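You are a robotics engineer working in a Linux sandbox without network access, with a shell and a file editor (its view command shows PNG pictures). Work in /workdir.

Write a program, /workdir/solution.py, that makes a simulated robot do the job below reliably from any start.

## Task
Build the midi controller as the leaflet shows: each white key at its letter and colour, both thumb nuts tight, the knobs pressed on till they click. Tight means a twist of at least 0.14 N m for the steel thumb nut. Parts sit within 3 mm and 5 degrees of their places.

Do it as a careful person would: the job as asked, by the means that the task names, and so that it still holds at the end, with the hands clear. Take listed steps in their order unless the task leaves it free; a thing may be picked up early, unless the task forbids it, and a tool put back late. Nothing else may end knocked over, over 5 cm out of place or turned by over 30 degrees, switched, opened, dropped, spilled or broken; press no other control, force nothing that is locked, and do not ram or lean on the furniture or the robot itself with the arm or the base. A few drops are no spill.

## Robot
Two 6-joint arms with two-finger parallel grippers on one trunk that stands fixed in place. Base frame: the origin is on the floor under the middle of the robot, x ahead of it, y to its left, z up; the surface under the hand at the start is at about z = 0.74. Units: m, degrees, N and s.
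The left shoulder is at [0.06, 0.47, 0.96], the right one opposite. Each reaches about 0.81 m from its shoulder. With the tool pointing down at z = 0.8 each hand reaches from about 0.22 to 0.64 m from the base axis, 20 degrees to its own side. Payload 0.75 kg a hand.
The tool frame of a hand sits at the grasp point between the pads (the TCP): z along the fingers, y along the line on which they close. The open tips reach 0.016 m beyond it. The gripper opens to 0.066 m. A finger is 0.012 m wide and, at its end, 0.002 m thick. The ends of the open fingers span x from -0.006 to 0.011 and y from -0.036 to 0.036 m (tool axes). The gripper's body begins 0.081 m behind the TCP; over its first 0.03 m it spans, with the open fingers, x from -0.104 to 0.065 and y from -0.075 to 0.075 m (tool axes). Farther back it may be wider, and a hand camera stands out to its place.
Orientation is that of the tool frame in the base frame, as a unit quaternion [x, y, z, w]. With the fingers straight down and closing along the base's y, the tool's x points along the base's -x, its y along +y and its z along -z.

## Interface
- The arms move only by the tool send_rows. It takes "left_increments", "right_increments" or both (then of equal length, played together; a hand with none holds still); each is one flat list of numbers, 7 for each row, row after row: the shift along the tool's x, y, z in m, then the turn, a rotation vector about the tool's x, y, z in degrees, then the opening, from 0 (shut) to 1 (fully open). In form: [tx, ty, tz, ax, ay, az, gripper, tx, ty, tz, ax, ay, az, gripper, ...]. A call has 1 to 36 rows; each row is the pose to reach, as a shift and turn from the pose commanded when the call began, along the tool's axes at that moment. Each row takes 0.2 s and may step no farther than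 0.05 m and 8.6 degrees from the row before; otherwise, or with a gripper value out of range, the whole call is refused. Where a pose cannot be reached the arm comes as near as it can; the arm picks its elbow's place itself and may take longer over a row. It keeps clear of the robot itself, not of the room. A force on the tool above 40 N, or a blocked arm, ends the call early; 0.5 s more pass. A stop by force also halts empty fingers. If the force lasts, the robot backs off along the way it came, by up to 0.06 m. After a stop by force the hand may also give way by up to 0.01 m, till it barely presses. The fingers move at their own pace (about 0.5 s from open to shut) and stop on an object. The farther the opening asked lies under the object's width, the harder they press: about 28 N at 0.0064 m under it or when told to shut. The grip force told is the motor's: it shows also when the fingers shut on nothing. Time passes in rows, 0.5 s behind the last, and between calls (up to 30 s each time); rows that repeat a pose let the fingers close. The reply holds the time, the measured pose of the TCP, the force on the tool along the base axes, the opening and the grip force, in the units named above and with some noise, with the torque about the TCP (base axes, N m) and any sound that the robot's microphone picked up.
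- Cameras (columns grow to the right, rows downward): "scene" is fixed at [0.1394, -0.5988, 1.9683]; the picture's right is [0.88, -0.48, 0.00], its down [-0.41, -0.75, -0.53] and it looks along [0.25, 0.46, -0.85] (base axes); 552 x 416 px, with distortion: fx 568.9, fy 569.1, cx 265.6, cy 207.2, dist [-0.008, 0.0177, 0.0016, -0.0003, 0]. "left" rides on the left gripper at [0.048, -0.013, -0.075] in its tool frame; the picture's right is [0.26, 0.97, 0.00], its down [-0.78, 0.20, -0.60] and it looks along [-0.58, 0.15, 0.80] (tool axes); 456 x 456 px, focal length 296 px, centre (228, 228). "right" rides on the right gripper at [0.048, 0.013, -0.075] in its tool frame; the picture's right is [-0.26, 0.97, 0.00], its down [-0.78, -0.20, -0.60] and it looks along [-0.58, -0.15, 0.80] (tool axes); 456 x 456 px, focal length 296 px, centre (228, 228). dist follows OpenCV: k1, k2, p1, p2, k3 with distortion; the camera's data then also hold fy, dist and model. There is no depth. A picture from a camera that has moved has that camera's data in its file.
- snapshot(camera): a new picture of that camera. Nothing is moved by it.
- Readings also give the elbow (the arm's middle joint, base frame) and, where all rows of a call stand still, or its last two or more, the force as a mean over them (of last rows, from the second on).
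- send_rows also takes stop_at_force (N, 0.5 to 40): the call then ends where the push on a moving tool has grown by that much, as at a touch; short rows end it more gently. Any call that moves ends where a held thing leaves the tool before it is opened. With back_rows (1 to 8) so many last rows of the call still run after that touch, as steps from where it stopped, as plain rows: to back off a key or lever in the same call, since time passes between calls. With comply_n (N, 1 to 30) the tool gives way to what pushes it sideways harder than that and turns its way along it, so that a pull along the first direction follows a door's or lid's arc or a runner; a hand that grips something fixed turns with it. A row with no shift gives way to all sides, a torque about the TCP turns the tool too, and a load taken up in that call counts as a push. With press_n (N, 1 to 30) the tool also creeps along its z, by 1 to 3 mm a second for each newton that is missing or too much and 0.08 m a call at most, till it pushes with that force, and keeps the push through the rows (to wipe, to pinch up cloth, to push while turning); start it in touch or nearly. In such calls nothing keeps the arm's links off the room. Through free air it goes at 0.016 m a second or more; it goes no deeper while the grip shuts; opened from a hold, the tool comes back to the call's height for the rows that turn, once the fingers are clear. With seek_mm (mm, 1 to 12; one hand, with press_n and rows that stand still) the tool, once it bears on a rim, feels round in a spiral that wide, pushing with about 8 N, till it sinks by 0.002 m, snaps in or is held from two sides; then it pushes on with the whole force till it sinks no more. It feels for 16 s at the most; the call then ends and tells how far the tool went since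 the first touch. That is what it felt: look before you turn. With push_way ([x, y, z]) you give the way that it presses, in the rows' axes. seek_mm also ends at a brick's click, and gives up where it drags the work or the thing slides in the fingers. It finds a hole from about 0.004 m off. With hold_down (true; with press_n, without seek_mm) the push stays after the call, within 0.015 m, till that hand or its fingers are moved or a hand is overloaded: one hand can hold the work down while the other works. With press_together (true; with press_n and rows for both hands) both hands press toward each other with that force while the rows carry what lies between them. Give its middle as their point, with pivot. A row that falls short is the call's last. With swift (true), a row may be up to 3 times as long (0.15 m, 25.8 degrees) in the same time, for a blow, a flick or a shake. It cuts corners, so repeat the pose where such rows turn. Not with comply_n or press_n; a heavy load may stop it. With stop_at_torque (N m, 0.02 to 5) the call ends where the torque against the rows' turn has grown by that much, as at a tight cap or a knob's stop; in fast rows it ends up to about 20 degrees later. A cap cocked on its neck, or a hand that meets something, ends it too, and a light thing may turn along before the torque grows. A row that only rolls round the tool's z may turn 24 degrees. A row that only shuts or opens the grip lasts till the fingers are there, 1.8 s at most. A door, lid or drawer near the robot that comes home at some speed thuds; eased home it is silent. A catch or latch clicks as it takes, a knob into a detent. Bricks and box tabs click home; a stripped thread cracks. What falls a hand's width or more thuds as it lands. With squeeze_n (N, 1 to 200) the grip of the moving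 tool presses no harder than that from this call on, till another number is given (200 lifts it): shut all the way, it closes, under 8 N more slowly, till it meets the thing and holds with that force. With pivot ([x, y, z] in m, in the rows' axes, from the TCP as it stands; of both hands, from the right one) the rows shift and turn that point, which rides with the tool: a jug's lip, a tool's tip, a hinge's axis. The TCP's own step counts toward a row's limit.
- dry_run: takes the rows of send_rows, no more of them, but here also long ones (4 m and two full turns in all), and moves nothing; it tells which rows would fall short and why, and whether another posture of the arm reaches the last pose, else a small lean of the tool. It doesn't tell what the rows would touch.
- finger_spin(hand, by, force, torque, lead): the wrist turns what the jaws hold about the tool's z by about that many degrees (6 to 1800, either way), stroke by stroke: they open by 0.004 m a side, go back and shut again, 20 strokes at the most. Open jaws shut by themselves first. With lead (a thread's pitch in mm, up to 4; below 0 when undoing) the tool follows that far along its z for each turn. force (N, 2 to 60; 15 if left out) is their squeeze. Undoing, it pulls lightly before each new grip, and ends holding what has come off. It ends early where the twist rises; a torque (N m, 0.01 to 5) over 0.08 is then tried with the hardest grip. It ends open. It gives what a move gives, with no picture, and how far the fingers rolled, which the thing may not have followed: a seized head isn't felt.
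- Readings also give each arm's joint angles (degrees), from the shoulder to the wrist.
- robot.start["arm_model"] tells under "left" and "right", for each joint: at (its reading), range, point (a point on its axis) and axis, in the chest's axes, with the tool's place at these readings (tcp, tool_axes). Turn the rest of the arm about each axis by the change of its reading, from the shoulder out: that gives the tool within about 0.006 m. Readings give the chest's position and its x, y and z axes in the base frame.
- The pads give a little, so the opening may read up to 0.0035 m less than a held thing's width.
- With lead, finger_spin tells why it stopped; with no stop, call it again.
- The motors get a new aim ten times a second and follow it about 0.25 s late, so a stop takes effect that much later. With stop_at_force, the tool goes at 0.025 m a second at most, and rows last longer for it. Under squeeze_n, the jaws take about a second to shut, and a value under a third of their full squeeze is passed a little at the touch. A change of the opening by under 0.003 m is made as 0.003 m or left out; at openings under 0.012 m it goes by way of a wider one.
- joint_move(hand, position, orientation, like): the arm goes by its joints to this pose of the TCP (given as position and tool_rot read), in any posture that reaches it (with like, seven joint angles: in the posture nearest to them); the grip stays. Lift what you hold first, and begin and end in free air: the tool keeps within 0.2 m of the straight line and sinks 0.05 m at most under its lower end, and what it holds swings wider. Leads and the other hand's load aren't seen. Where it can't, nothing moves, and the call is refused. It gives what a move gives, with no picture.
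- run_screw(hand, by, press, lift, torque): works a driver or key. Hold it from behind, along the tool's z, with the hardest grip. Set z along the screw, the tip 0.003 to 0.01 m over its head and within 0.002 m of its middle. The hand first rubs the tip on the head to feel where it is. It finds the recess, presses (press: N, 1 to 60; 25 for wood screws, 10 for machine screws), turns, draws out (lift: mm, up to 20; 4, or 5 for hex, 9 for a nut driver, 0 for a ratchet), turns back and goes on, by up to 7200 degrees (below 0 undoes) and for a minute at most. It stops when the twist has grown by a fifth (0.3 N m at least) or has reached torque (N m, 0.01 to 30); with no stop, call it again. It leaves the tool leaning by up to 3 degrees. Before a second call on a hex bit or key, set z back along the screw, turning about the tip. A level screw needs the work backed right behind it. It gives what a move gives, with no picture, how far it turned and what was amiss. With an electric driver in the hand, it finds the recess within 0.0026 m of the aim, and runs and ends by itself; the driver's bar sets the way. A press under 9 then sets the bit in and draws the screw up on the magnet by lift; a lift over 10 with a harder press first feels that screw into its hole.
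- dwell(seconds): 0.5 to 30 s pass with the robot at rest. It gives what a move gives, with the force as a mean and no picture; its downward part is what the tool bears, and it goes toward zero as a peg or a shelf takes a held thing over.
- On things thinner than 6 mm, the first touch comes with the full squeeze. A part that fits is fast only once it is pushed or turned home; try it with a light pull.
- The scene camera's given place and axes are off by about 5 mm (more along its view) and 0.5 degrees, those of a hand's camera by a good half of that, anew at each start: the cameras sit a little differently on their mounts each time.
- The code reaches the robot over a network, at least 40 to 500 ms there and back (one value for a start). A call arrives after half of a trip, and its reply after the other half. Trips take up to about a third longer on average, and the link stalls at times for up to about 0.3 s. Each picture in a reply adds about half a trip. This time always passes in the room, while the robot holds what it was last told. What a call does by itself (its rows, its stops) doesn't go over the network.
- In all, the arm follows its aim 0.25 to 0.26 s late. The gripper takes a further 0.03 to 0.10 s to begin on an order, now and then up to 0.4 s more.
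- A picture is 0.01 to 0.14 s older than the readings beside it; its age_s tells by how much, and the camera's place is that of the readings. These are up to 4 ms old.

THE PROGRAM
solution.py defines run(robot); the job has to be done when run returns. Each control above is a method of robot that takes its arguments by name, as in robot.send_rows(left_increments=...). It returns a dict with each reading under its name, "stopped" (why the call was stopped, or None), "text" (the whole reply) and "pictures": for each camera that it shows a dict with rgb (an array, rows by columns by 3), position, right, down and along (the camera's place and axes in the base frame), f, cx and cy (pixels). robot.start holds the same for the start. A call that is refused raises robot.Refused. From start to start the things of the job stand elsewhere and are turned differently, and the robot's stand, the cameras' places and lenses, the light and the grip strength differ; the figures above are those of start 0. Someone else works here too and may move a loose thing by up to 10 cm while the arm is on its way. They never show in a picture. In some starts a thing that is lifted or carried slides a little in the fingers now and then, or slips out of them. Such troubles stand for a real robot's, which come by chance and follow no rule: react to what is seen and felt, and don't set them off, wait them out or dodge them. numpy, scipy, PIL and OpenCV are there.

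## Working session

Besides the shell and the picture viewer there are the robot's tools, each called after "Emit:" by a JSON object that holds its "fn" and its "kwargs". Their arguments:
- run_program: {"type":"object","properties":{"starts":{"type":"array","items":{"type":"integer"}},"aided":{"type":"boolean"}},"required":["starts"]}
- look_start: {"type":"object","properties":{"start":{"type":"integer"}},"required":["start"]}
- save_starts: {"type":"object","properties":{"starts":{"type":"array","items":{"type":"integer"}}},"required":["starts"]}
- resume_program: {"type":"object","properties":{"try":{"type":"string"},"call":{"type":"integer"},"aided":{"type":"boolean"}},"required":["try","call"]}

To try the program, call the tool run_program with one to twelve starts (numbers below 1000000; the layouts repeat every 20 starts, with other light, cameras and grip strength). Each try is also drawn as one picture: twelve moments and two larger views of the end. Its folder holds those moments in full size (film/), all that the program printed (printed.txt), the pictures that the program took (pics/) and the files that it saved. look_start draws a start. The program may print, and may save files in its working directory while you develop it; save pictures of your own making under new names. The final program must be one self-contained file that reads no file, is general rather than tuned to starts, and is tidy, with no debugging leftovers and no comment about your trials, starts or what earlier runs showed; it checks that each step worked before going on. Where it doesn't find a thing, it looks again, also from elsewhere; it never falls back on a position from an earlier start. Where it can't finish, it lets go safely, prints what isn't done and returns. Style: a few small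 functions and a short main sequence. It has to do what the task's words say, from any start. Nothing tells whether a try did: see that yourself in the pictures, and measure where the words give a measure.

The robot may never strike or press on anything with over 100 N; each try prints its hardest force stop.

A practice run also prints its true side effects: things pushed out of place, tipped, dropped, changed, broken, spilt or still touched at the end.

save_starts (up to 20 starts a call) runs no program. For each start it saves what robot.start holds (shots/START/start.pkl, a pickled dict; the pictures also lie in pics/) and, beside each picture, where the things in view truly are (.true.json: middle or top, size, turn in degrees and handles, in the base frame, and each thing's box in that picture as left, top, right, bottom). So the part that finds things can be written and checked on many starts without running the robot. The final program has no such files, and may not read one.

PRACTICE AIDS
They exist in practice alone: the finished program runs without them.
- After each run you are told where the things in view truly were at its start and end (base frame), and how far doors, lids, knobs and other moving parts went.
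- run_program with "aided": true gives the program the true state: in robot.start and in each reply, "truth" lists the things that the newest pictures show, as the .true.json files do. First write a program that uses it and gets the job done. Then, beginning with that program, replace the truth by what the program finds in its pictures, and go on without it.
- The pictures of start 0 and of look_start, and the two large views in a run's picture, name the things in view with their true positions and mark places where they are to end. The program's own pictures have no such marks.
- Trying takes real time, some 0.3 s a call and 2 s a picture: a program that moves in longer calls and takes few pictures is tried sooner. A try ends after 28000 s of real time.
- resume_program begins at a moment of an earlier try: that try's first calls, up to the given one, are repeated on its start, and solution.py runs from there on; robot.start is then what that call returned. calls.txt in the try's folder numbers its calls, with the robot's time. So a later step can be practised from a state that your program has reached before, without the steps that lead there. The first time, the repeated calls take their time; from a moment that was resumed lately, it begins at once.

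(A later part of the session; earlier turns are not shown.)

View /workdir/v/a.png

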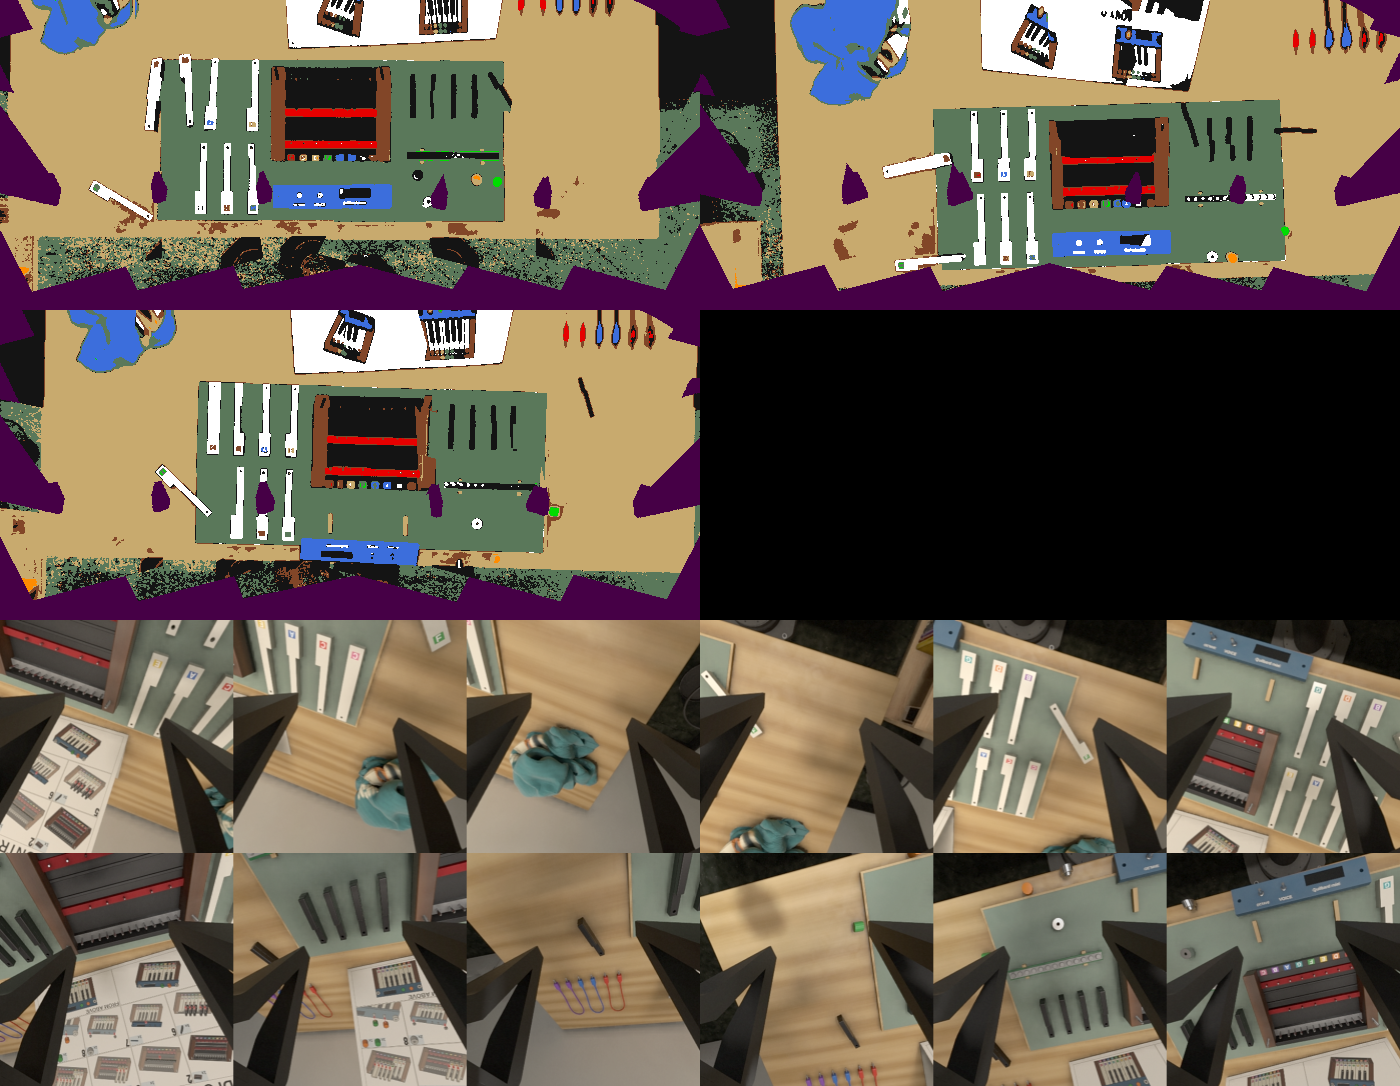

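View /workdir/v/b.png

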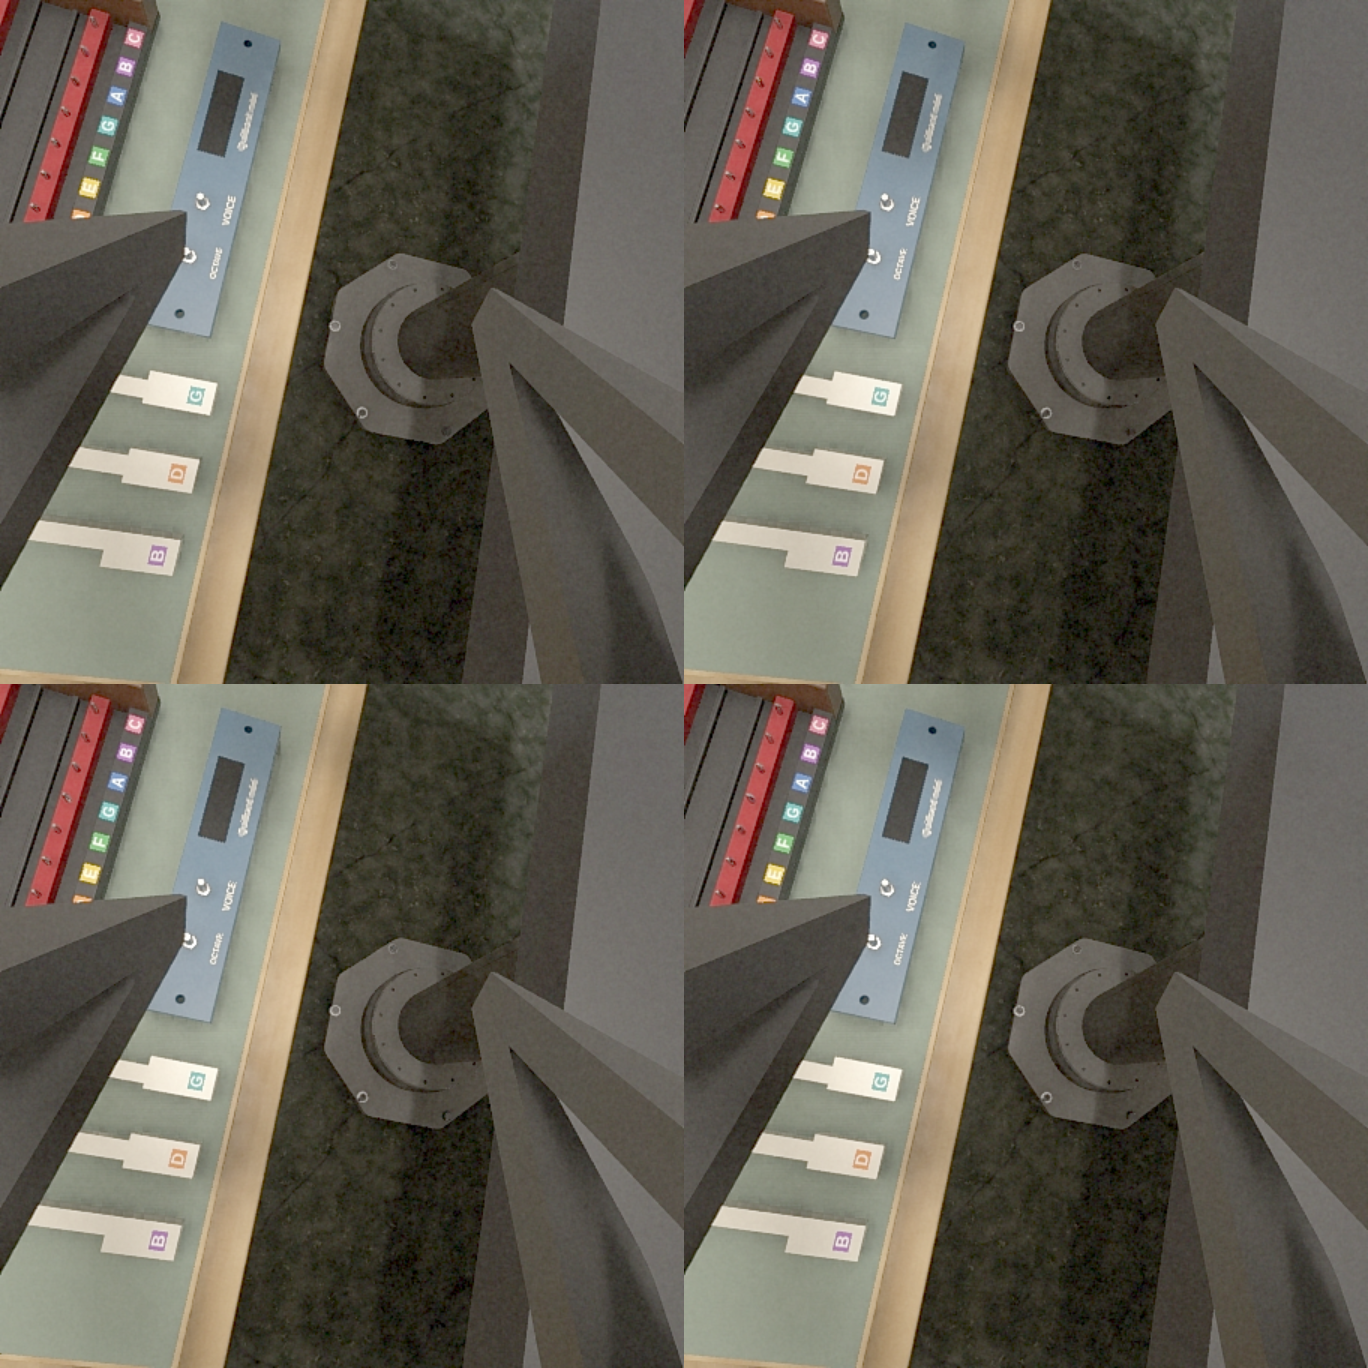

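```bash
cd /workdir; wc -l src/* dev/*.py dev/*.sh; cat src/a_geometry.py src/b_vision.py
```

```text
   81 src/a_geometry.py
  188 src/b_vision.py
   39 src/c_kinematics.py
   90 src/d_kit.py
  150 src/e_arm.py
  149 src/f_find.py
   13 dev/a1.py
   15 dev/a2.py
    5 dev/a3.py
   44 dev/a4.py
   48 dev/a5.py
   16 dev/a6.py
   24 dev/b1.py
    6 dev/b2.py
   36 dev/b3.py
   15 dev/b4.py
   17 dev/b5.py
   57 dev/b6.py
   21 dev/b7.py
   26 dev/b8.py
   29 dev/b9.py
   39 dev/base.py
   30 dev/casem.py
    4 dev/devtools.py
   14 dev/ds.py
   28 dev/e1.py
   32 dev/e2.py
   28 dev/e3.py
   37 dev/e4.py
   42 dev/e5.py
   28 dev/e6.py
   13 dev/fake.py
   54 dev/jm.py
   17 dev/kin.py
   72 dev/lib.py
   14 dev/m1.py
   14 dev/mont.py
   18 dev/plot.py
    3 dev/mk.sh
 1556 total
"""Builds the MIDI controller from its kit. Lengths are in mm, angles in degrees, poses are 4x4 matrices."""
import itertools

import cv2
import numpy as np
from scipy.optimize import least_squares
from scipy.spatial import ConvexHull
from scipy.spatial.transform import Rotation

# ---------------------------------------------------------------- geometry


def pose(rot=None, at=(0, 0, 0)):
    T = np.eye(4)
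    T[:3, 3] = at
    if rot is not None:
        T[:3, :3] = rot
    return T


def shift(x=0, y=0, z=0):
    return pose(at=(x, y, z))


def turn(axis, angle):
    i, j = {'x': (1, 2), 'y': (2, 0), 'z': (0, 1)}[axis]
    T = np.eye(4)
    T[i, i] = T[j, j] = np.cos(np.radians(angle))
    T[j, i] = np.sin(np.radians(angle))
    T[i, j] = -T[j, i]
    return T


def inv(T):
    return pose(T[:3, :3].T, -T[:3, :3].T @ T[:3, 3])


def apply(T, points):
    return np.asarray(points, float) @ T[:3, :3].T + T[:3, 3]


def step(x):
    """The pose for a shift and a rotation vector."""
    return pose(Rotation.from_rotvec(x[3:], degrees=True).as_matrix(), x[:3])


def gap(A, B):
    """Shift and rotation vector that lead from A to B, in A's axes."""
    D = inv(A) @ B
    return np.r_[D[:3, 3], Rotation.from_matrix(D[:3, :3]).as_rotvec(degrees=True)]


def norm(v):
    return np.linalg.norm(v, axis=-1)


def unit(v):
    return np.asarray(v, float) / np.maximum(norm(v), 1e-9)[..., None]


def heading(T):
    return np.degrees(np.arctan2(T[1, 0], T[0, 0]))


def wrap(angle):
    return (angle + 180) % 360 - 180


def rect(x0, x1, y0, y1):
    return [(x0, y0), (x1, y0), (x1, y1), (x0, y1)]


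def circle(x, y, radius, n=16):
    a = np.arange(n) * 2 * np.pi / n
    return np.c_[x + radius * np.cos(a), y + radius * np.sin(a)]


def lifted(outline, z):
    return np.c_[outline, np.full(len(outline), z)]


# ---------------------------------------------------------------- fitting models to pictures

FOCAL, CENTRE, SIZE = 295.9, 228.0, 456
FINGER = [[(7.3, 0, 16.5), (-2.8, 0, 16.5), (7.3, 1.5, 16.5), (20.6, 28.5, -45), (-24, 2, -45), (-24, 28, -45), (12, 5, -45)],
          [(27, 6, -45), (27.5, 24, -44.5), (32, 6, -53), (32, 24, -53), (-10, 5, -70), (-10, 40, -70), (20, 40, -45),
           (22, 6, -68), (22, 40, -68)]]


class Shape:
    """A rigid thing: convex blocks that hide what is behind them, and the edges that a camera sees of it."""

    def __init__(self):
        self.blocks, self.corners, self.rods = [], [], []
        self.edges = np.zeros((0, 9))

    def block(self, outline, z0, z1):
        corners = np.r_[lifted(outline, z0), lifted(outline, z1)]
        self.corners.append(corners)
        self.blocks.append(np.unique(ConvexHull(corners).equations.round(6), axis=0))

    def edge(self, a, b, contrast=(0, 0, 0), spacing=2.5):
        """contrast: the colour on the left of a -> b less the one on its right; zero takes any edge."""
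        a, b = np.array(a, float), np.array(b, float)
        n = max(1, int(norm(b - a) / spacing))
        along = (np.arange(n)[:, None] + 1) / (n + 1)
        self.edges = np.r_[self.edges, np.c_[a + along * (b - a), np.tile(np.r_[unit(b - a), unit(contrast)], (n, 1))]]

    def loop(self, outline, z, contrast=(0, 0, 0), spacing=2.5):
        corners = lifted(outline, z)
        for a, b in zip(corners, np.roll(corners, -1, 0)):
            self.edge(a, b, contrast, spacing)

    def outline(self, eye):
        """All edges, with the flanks of upright round rods as they are seen from eye."""
        rows = [self.edges]
        for x, y, radius, z0, z1, contrast in self.rods:
            to = eye[:2] - (x, y)
            if norm(to) > 2 * radius:
                z = np.arange(z0 + 1, z1 - 0.5, 1.5)
                for s in (-1, 1):
                    a = np.arctan2(to[1], to[0]) + s * np.arccos(radius / norm(to))
                    row = np.tile(np.r_[x + radius * np.cos(a), y + radius * np.sin(a), 0, 0, 0, s, unit(contrast)], (len(z), 1))
                    row[:, 2] = z
                    rows.append(row)
        return np.vstack(rows)

    def hides(self, eye, points, swell=-0.15):
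        hidden = np.zeros(len(points), bool)
        for planes in self.blocks:
            near = planes[:, :3] @ eye + planes[:, 3] - swell
            far = points @ planes[:, :3].T + planes[:, 3] - swell
            cut = near / np.where(abs(near - far) < 1e-9, 1e-9, near - far)
            enter = np.where(near > 0, np.where(far < 0, cut, 2), 0).max(1)
            leave = np.where((near <= 0) & (far > 0), cut, 1).min(1)
            hidden |= enter < leave
        return hidden


def pixel(points):
    return CENTRE + FOCAL * points[..., :2] / np.maximum(points[..., 2:], 1)


def finger_mask(mount, opening, margin):
    mask = np.zeros((SIZE, SIZE), np.uint8)
    for piece, s in itertools.product(FINGER, (-1, 1)):
        corners = (np.array(piece) + (0, opening / 2, 0)) * (1, s, 1)
        cv2.fillConvexPoly(mask, cv2.convexHull(pixel(apply(inv(mount), corners)).round().astype(np.int32)), 1)
    return cv2.dilate(mask, cv2.getStructuringElement(cv2.MORPH_ELLIPSE, (2 * margin + 1,) * 2)) > 0


class View:
    """A picture with the camera's pose and the pixels that the fingers cover."""

    def __init__(self, rgb, camera, covered):
        self.rgb, self.camera, self.covered = rgb.astype(np.float32), camera, covered
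        self.smooth = cv2.GaussianBlur(self.rgb, (0, 0), 0.7)

    def colours(self, uv, image=None):
        flat = np.ascontiguousarray(uv.reshape(len(uv), -1, 2), np.float32)
        found = cv2.remap(self.smooth if image is None else image, flat, None, cv2.INTER_LINEAR, borderMode=cv2.BORDER_REPLICATE)
        return found.reshape(uv.shape[:-1] + (-1,))

    def shows(self, points, others=()):
        """Which of these points (base frame) are in the picture, clear of the fingers and of other things."""
        local = apply(inv(self.camera), points)
        uv = pixel(local)
        ok = (local[:, 2] > 20) & (abs(uv - CENTRE).max(1) < CENTRE - 4)
        ok[ok] = ~self.covered[tuple(uv[ok].round().astype(int).T[::-1])]
        for shape, T in others:
            ok[ok] = ~shape.hides(apply(inv(T), self.camera[:3, 3]), apply(inv(T), points[ok]), 1.0)
        return ok

    def edges(self, shape, T, others=()):
        """The shape's edge samples that should be visible when it stands at T."""
        eye = apply(inv(T), self.camera[:3, 3])
        rows = shape.outline(eye)
        rows = rows[self.shows(apply(T, rows[:, :3]), others)]
        return rows[~shape.hides(eye, rows[:, :3])]

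    def project(self, rows, T):
        """Pixels of edge samples, their normals toward the edge's left, and how the pixels move with a step of T."""
        M = inv(self.camera) @ T
        local = apply(M, rows[:, :3])
        uv = pixel(local)
        slope = np.concatenate([np.broadcast_to(np.eye(2), (len(rows), 2, 2)), -(local[:, :2] / local[:, 2:])[..., None]], 2)
        slope = slope @ M[:3, :3] * (FOCAL / local[:, 2, None, None])
        tangent = unit(np.einsum('nij,nj->ni', slope, rows[:, 3:6]))
        motion = np.concatenate([slope, np.cross(rows[:, None, :3], slope) * np.pi / 180], 2)
        return uv, tangent[:, ::-1] * (1, -1), motion


def strength(change, level, contrast):
    """How well a change of colour across an edge matches the expected contrast, from 0 to 1."""
    size = np.where(contrast.any(-1), (change * contrast).sum(-1), norm(change))
    return np.maximum(size, 0) / (level + 30)


def edge_candidates(view, uv, normal, contrast, reach):
    """Offsets and weights of the colour steps within reach pixels to both sides of each edge sample."""
    s = np.arange(-reach - 2, reach + 3.0)
    line = uv[:, None] + s[:, None] * normal[:, None]
    profile = sum(view.colours(line + k * normal[:, None, ::-1] * (1, -1)) for k in (-1.5, 0, 1.5)) / 3
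    change = (profile[:, 2:] - profile[:, :-2]) / 2
    size = strength(change, 0, contrast[:, None])
    a, b, c = size[:, :-2], size[:, 1:-1], size[:, 2:]
    offset = s[2:-2] + np.clip((c - a) / (2 * np.maximum(2 * b - a - c, 1e-6)), -0.5, 0.5)
    b = b * 30 / (profile[:, 2:-2].mean(2) + 30)
    return offset, ((size[:, 1:-1] >= a) & (size[:, 1:-1] > c)) * b ** 2 / (b ** 2 + 0.05 ** 2)


def slide(view, shape, T, span, swing, others=()):
    """Coarse search: the shift within span and the turn within swing, both level, at which most edges match."""
    rows = view.edges(shape, T, others)
    if len(rows) < 10:
        return T
    rows = rows[::1 + len(rows) // 160]
    uv, normal, motion = view.project(rows, T)
    level = T[:3, :3].T
    scale = [norm(motion[:, :, :3] @ level[:, 0]).mean(), norm(motion[:, :, 3:] @ level[:, 2]).max()]
    pitch = max(2.0, span * scale[0] / 10)
    blurred = cv2.GaussianBlur(view.rgb, (0, 0), 0.6 * pitch)
    table = np.dstack([np.gradient(blurred, axis=1) * pitch, np.gradient(blurred, axis=0) * pitch, blurred.mean(2)])
    table[view.covered, :6] = 0
    grid = [np.linspace(-r, r, 2 * int(np.ceil(r * k / pitch)) + 1) for r, k in ((span, scale[0]), (swing, scale[1] / 1.5))]
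    best = (-1, None)
    for angle in grid[1]:
        moves = np.array([np.r_[level @ (x, y, 0), level[:, 2] * angle] for x in grid[0] for y in grid[0]])
        at = np.clip(uv + np.einsum('nij,kj->kni', motion, moves), 0, SIZE - 1).round().astype(int)
        found = table[at[..., 1], at[..., 0]]
        size = strength(found[..., :3] * normal[:, :1] + found[..., 3:6] * normal[:, 1:], found[..., 6], rows[:, 6:])
        score = (size / (size + 0.15)).mean(1)
        if score.max() > best[0]:
            best = (score.max(), moves[score.argmax()])
    return T @ step(best[1])


class Fit:
    """A fitted pose, the share and number of edge samples that agree with it, and its information matrix."""

    def __init__(self, T, share=0.0, count=0, info=np.zeros((6, 6))):
        self.T, self.share, self.count, self.info = T, share, count, info


def fit(view, shape, T, prior, spread, others=(), reaches=(8, 4, 2)):
    """Moves T till the shape's edges lie on the picture's; spread tells how far it may stray from prior."""
    hold = np.diag(1 / np.array(spread, float) ** 2)
    for reach in reaches:
        rows = view.edges(shape, T, others)
        if len(rows) < 8:
            return Fit(T)
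        uv, normal, motion = view.project(rows, T)
        J = np.einsum('ni,nij->nj', normal, motion)
        offset, weight = edge_candidates(view, uv, normal, rows[:, 6:], reach + 1)
        x, start, each = np.zeros(6), gap(prior, T), np.arange(len(rows))
        for width in reach * np.array([0.8, 0.6, 0.45, 0.35]):
            miss = offset - (J @ x)[:, None]
            match = weight / (1 + (miss / width) ** 2) ** 2
            pick = match.argmax(1)
            w = match[each, pick] * 0.25
            info = J.T @ (J * w[:, None])
            x = np.linalg.solve(info + hold, J.T @ (w * offset[each, pick]) - hold @ start)
        T = T @ step(x)
    agree = (weight * (abs(offset - (J @ x)[:, None]) < 1.2)).max(1)
    result = Fit(T, agree.mean(), agree.sum(), info)
    result.found = rows, uv + normal * offset[each, pick, None], normal, w  # DEV
    return result
```

```bash
cd /workdir; cat src/c_kinematics.py src/d_kit.py src/e_arm.py
```

```text
# ---------------------------------------------------------------- arm kinematics

SIGN = {'left': -1, 'right': 1}
UPPER, FORE, HAND, CRANK = 305.86, 300.0, 199.64, 11.227
DOWN = turn('y', 180)


def shoulder(side):
    return np.array([60.0, -470.0 * SIGN[side], 960.0])


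def joint_frames(side, q):
    """The frames behind each of the six joints; the last one is the tool's."""
    s = SIGN[side]
    links = (pose(at=shoulder(side)) @ turn('z', s * q[0]), turn('y', q[1] + CRANK), shift(z=UPPER) @ turn('y', q[2] - CRANK),
             shift(z=FORE) @ turn('z', s * q[3]), turn('y', q[4]), turn('z', s * q[5]) @ shift(z=HAND))
    return list(itertools.accumulate(links, np.matmul))


def forward(side, q):
    return joint_frames(side, q)[-1]


def stretch(side, T):
    return norm(T[:3, 3] - HAND * T[:3, 2] - shoulder(side))


def inverse(side, T):
    wrist = T[:3, 3] - HAND * T[:3, 2] - shoulder(side)
    d = np.clip(norm(wrist), 50, UPPER + FORE - 0.5)
    bend = np.degrees(np.arccos((d * d - UPPER ** 2 - FORE ** 2) / (2 * UPPER * FORE)))
    up = np.degrees(np.arctan2(norm(wrist[:2]), wrist[2]) - np.arccos((d * d + UPPER ** 2 - FORE ** 2) / (2 * UPPER * d)))
    azimuth = np.degrees(np.arctan2(wrist[1], wrist[0]))
    R = inv(turn('z', azimuth) @ turn('y', up + bend)) @ T
    a, b, c = np.degrees([np.arctan2(R[1, 2], R[0, 2]), np.arccos(np.clip(R[2, 2], -1, 1)), np.arctan2(R[2, 1], -R[2, 0])])
    s = SIGN[side]
    return np.array([s * azimuth, up - CRANK, bend + CRANK, s * a, b, s * c])


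# ---------------------------------------------------------------- the kit
# A part's origin is the middle of its underside, x runs along it. The case's x runs from its letters to its hinge pins.

MAT_Z, TABLE_Z = 749.0, 740.0
BRIGHT, DARK, RED = (1, 1, 1), (-1, -1, -1), (1, -0.5, -0.5)
PITCH, HINGE_X, HOLE_X, KEY_BED, HINGE_TIP = 23.5, 59.55, 61.95, 19.5, 39.0
STUD_X, STUD_Y, STUD_TIP, CHEEK_TOP = 55.55, 106.5, 60.5, 39.5
# letter: label colour, the label's hue against the mat, and the two sides of the key's shank
WHITE_KEYS = {'C': ((200, 50, 50), (1.10, 0.02), -1.65, 11.05), 'D': ((235, 130, 45), (0.62, -0.52), -6.33, 6.33),
              'E': ((235, 200, 55), (0.27, -0.80), -11.05, 1.65), 'F': ((80, 170, 70), (-0.40, -0.42), -0.95, 11.05),
              'G': ((50, 165, 165), (-0.52, 0.12), -4.34, 7.67), 'A': ((60, 100, 190), (-0.20, 0.56), -7.67, 4.34),
              'B': ((150, 70, 185), (0.52, 0.70), -11.05, 0.95), 'high C': ((230, 100, 150), (0.64, 0.28), -11.05, 11.05)}
BLACK_KEYS = {'C#': 72.83, 'D#': 44.65, 'F#': 3.36, 'G#': -23.5, 'A#': -50.36}
SHAFTS, SHAFT_Y, RAIL_TOP, SHAFT_TIP = {'orange': -66.3, 'green': -26.3}, 2.2, 9.5, 23.0


def label_y(letter):
    return (3.5 - list(WHITE_KEYS).index(letter)) * PITCH


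def case_shape():
    s = Shape()
    for side in (-1, 1):
        s.block(rect(-87.1, 78.05, 95.2 * side, 117.8 * side), 0, 38.9)
        s.block(circle(STUD_X, STUD_Y * side, 2.5, 6), 38, STUD_TIP)
        top = lifted([(-87.1, 95.4 * side), (-87.1, 117.65 * side), (78.05, 117.65 * side), (78.05, 95.4 * side)][::-side], 38.9)
        for i in range(4):
            s.edge(top[i], top[(i + 1) % 4], (1, -0.8, -0.2) if i < 3 else (1, 0, -0.5), 4)
    for x0, x1, z, contrast in ((-60.35, -48.5, 19.55, RED), (2.55, 12.45, 19.55, RED), (51.6, 67.2, 19.4, BRIGHT)):
        s.block(rect(x0, x1, -94.45, 94.45), 0, z)
        s.loop(rect(x0, x1, -94.45, 94.45), z, contrast)
    for x0, x1, z in ((69.3, 78.5, 38.7), (-87.4, -74.9, 19.0), (-87, 78, 9.0)):
        s.block(rect(x0, x1, -94.45, 94.45), 0, z)
    for letter, (colour, _, _, _) in WHITE_KEYS.items():
        s.loop(rect(-85.65, -75.65, label_y(letter) - 6, label_y(letter) + 6), 19.0, np.array(colour) - 0.7 * np.mean(colour))
    return s


def white_key_shape(letter):
    colour, _, y0, y1 = WHITE_KEYS[letter]
    s = Shape()
    s.block(rect(-69.9, -25.1, -11.05, 11.05), 0, 15)
    s.block(rect(-30, 69.9, y0, y1), 0, 15)
    top = lifted([(-69.9, -11.05), (-25.1, -11.05), (-25.1, y0), (69.9, y0), (69.9, y1), (-25.1, y1), (-25.1, 11.05), (-69.9, 11.05)], 15)
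    for a, b in zip(top, np.roll(top, -1, 0)):
        if norm(b - a) > 1:
            s.edge(a, b, BRIGHT, 2.5 if a[1] == b[1] else 1.5)
    s.loop(rect(-63, -53, -6, 6), 15, np.array(colour) - 230, 2)
    s.loop(circle(HOLE_X, (y0 + y1) / 2, 2.58, 12), 15, DARK)
    return s


def black_key_shape():
    s = Shape()
    for outline, z0, z1 in ((rect(-46.8, 46.8, -5.8, 5.8), 0, 14.8), (rect(-45.3, 8.8, -4.9, 4.9), 14.8, 24.8)):
        s.block(outline, max(z0 - 5, 0), z1)
        s.loop(outline, z1)
        for x, y in outline:
            s.edge((x, y, z0), (x, y, z1))
    s.loop(rect(-46.8, 46.8, -5.8, 5.8), 0)
    s.loop(circle(38.9, 0, 2.58, 12), 14.8, DARK)
    return s


def strip_shape():
    s = Shape()
    s.block(rect(-94.1, 94.1, -10.2, 10.2), 0, 2)
    s.block(rect(-91.8, 91.8, -6.8, 6.8), 1, 5)
    s.block(rect(-88, 88, -4, 4), 4, 8.5)
    s.loop(rect(-94.1, 94.1, -10.2, 10.2), 2, (-1, 0.6, -0.4), 2)
    s.loop(rect(-91.8, 91.8, -6.8, 6.8), 5, (1, -0.3, 0.7), 2)
    return s


def rail_shape():
    s = Shape()
    s.block(rect(-118, 118, -23, 23), 0, RAIL_TOP)
    s.loop(rect(-118, 118, -23, 23), RAIL_TOP, (-1, 0, 1))
    s.loop(rect(12.25, 78.35, -4.2, 15.85), RAIL_TOP)
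    for x in (-STUD_Y, STUD_Y):
        s.loop(circle(x, 0, 3.28, 14), RAIL_TOP, DARK)
    for x in SHAFTS.values():
        s.block(circle(x, SHAFT_Y, 2.76, 8), RAIL_TOP - 1, SHAFT_TIP)
        s.loop(circle(x, SHAFT_Y, 2.76, 8), SHAFT_TIP - 0.3)
    return s


CASE = case_shape()


# ---------------------------------------------------------------- the arms

# How far the joints' zero points, the camera's mount and the arm's base may be from their nominal values.
ERROR_SPREAD = np.array([0.01, 1, 1, 4, 2, 3, 2, 2, 5, 0.3, 0.3, 0.3, 30, 30, 2, 0.5, 0.5, 6])
JOINT_LOW, JOINT_HIGH = np.array([-120, -60, -30, -85, 8, -170]), np.array([120, 100, 150, 85, 118, 170])
FULL_OPENING, FULL_STRETCH = 66.0, 598.0


def vector(values):
    return [float(v) for v in np.ravel(values)]


def reading_pose(reply, side):
    return pose(Rotation.from_quat(reply[side + '_tool_rot']).as_matrix(), np.array(reply[side + '_position']) * 1000)


def camera_pose(picture):
    axes = np.array([picture['right'], picture['down'], picture['along']]).T
    return pose(Rotation.from_matrix(axes).as_matrix(), np.array(picture['position']) * 1000)


def friction(q):
    """Where the joints come to rest against their aims: a droop under gravity, give or take the friction."""
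    out = (UPPER * np.sin(np.radians(q[1] + CRANK)) + FORE * np.sin(np.radians(q[1] + q[2]))) / 580
    return np.array([0, 1.35 * out, 0.4, 0, 0, 0]), np.array([0.3, 0.3 + 0.5 * out, 0.35, 0.1, 0.1, 0.25])


class Arm:
    """One arm. Poses are true ones: the readings are corrected by what calibration has found."""

    def __init__(self, robot, side):
        self.robot, self.side = robot, side
        self.nominal_mount = shift(48.2, 12.75 * SIGN[side], -74.6) @ turn('z', 14.85 * SIGN[side] - 90) @ turn('x', 36.68) @ turn('z', 180)
        self.camera_bias = (camera_pose(robot.start['pictures'][side]) - reading_pose(robot.start, side) @ self.nominal_mount)[:3, 3]
        self.base, self.mount, self.zero = self.corrections(np.zeros(18))
        self.margin, self.mat_colour = 14, np.array([85.0, 90.0, 73.0])
        self.grip, self.held, self.way = FULL_OPENING, None, np.zeros(6)
        self.note(robot.start, lost=True)

    def corrections(self, error):
        at = pose(at=shoulder(self.side))
        return at @ step(error[12:]) @ inv(at), self.nominal_mount @ step(error[6:12]), error[:6]

    def note(self, reply, lost=False):
        self.reply, read = reply, reading_pose(reply, self.side)
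        self.q = inverse(self.side, read)
        self.opening = reply[self.side + '_gripper_width'] * 1000
        self.force = np.array(reply[self.side + '_contact_force'])
        if lost or reply.get('stopped'):
            self.commanded, self.planned, self.synced = read, self.q, False

    def tool(self, q=None):
        return self.base @ forward(self.side, (self.q if q is None else q) + self.zero)

    def joints(self, T):
        return inverse(self.side, inv(self.base) @ T) - self.zero

    def reaches(self, T, spare=0):
        q = self.joints(T)
        return stretch(self.side, inv(self.base) @ T) < FULL_STRETCH - spare and (q > JOINT_LOW).all() and (q < JOINT_HIGH).all()

    def send(self, aims, **options):
        """Plays joint aims as rows; returns why the call was stopped, if it was."""
        for k in range(0, len(aims), 16):
            poses = [forward(self.side, q) for q in aims[k:k + 16]]
            rows = [np.r_[gap(self.commanded, T) / (1000, 1000, 1000, 1, 1, 1), self.grip / FULL_OPENING] for T in poses]
            self.commanded = poses[-1]
            self.note(self.robot.send_rows(**{self.side + '_increments': vector(rows)}, **options))
            if self.reply['stopped']:
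                return self.reply['stopped']
        return None

    def aim(self, q):
        """The aim that brings the joints to q from where they were last headed, against droop and friction."""
        droop, drag = friction(q)
        moved = q - self.planned
        self.way = np.where(abs(moved) > 0.02, np.sign(moved), self.way)
        self.planned = q
        aim = q - droop + drag * self.way
        aim[2] = max(aim[2], CRANK + 9)
        return aim

    def follow(self, path, **options):
        """Goes through the joint positions of path, in rows short enough for the robot."""
        aims, last = [], inverse(self.side, self.commanded)
        for q in path:
            aim = self.aim(q)
            d = gap(forward(self.side, last), forward(self.side, aim))
            n = int(max(norm(d[:3]) / 42, norm(d[3:]) / 7.8)) + 1
            aims += [last + (aim - last) * (i + 1) / n for i in range(n)]
            last = aim
        return self.send(aims, **options)

    def resync(self):
        """Makes the commanded pose known again, after a stop or a call in which the robot chose its own way."""
        if not self.synced:
            T = forward(self.side, self.q - friction(self.q)[0])
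            self.note(self.robot.joint_move(hand=self.side, position=vector(T[:3, 3] / 1000), like=self.reply[self.side + '_joint angles'],
                                            orientation=vector(Rotation.from_matrix(T[:3, :3]).as_quat())))
            self.commanded, self.planned, self.way, self.synced = T, self.q, np.zeros(6), True

    def line(self, goal, stride=15, start=None):
        start = self.tool(self.planned) if start is None else start
        d = gap(start, goal)
        n = int(max(norm(d[:3]) / stride, norm(d[3:]) / 6)) + 1
        return [self.joints(start @ step(d * (i + 1) / n)) for i in range(n)]

    def raised(self, T, floor):
        """T, lifted till the hand and what it holds are above floor, and drawn in if that is out of reach."""
        points = HAND_POINTS if self.held is None else np.r_[HAND_POINTS, self.held.points_in_hand()]
        T = shift(z=max(0, floor - apply(T, points)[:, 2].min())) @ T
        inward = unit((shoulder(self.side) - T[:3, 3] + HAND * T[:3, 2]) * (1, 1, 0))
        return pose(at=inward * 1.1 * max(0, stretch(self.side, inv(self.base) @ T) - FULL_STRETCH)) @ T

    def travel(self, goal, floor=MAT_Z + 85):
        """Goes up, over at a height that clears the kit, and down to goal."""
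        if not self.synced:
            self.follow(self.line(self.raised(self.tool(), floor), 30))
            self.resync()
        start, end = self.raised(self.tool(self.planned), floor), self.raised(goal, floor)
        a, b = self.joints(start), self.joints(end)
        n = int(abs((b - a) / (3.5, 4, 5, 7, 7, 7.3)).max()) + 1
        over = [self.joints(self.raised(self.tool(a + (b - a) * (i + 1) / n), floor)) for i in range(n)]
        return self.follow(self.line(start, 30) + over + self.line(goal, 25, end))

    def look(self):
        picture = self.robot.snapshot(camera=self.side)['pictures'][self.side]
        q = inverse(self.side, pose(at=-self.camera_bias) @ camera_pose(picture) @ inv(self.nominal_mount))
        view = View(picture['rgb'], self.tool(q) @ self.mount, finger_mask(self.mount, self.opening, self.margin))
        view.q, view.tool, view.arm = q, self.tool(q), self
        return view


HAND_POINTS = np.array([(x, y, -81) for x in (-104, 65) for y in (-75, 75)] + [(x, y, 16) for x in (-3, 8) for y in (-35, 35)])


def viewpoints(arm, target, distance, floor, rolls=range(0, 360, 30)):
    """Poses that show target where the fingers leave the picture free, each with its look's slant from the vertical."""
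    ray = arm.mount[:3, :3] @ unit((0, -0.3, 1))
    upright = pose(Rotation.align_vectors([(0, 0, 1)], [ray])[0].as_matrix()) @ pose(at=-arm.mount[:3, 3] - distance * ray)
    found = []
    for slant, azimuth in [(0, 0)] + list(itertools.product((10, 20, 30, 40, 50), range(0, 360, 20))):
        lean = pose(at=target) @ turn('z', azimuth) @ turn('y', slant) @ turn('z', -azimuth)
        for roll in rolls:
            T = lean @ turn('z', roll) @ DOWN @ upright
            if apply(T, HAND_POINTS)[:, 2].min() > floor and arm.reaches(T, 8):
                found.append((slant, T))
    return found
```

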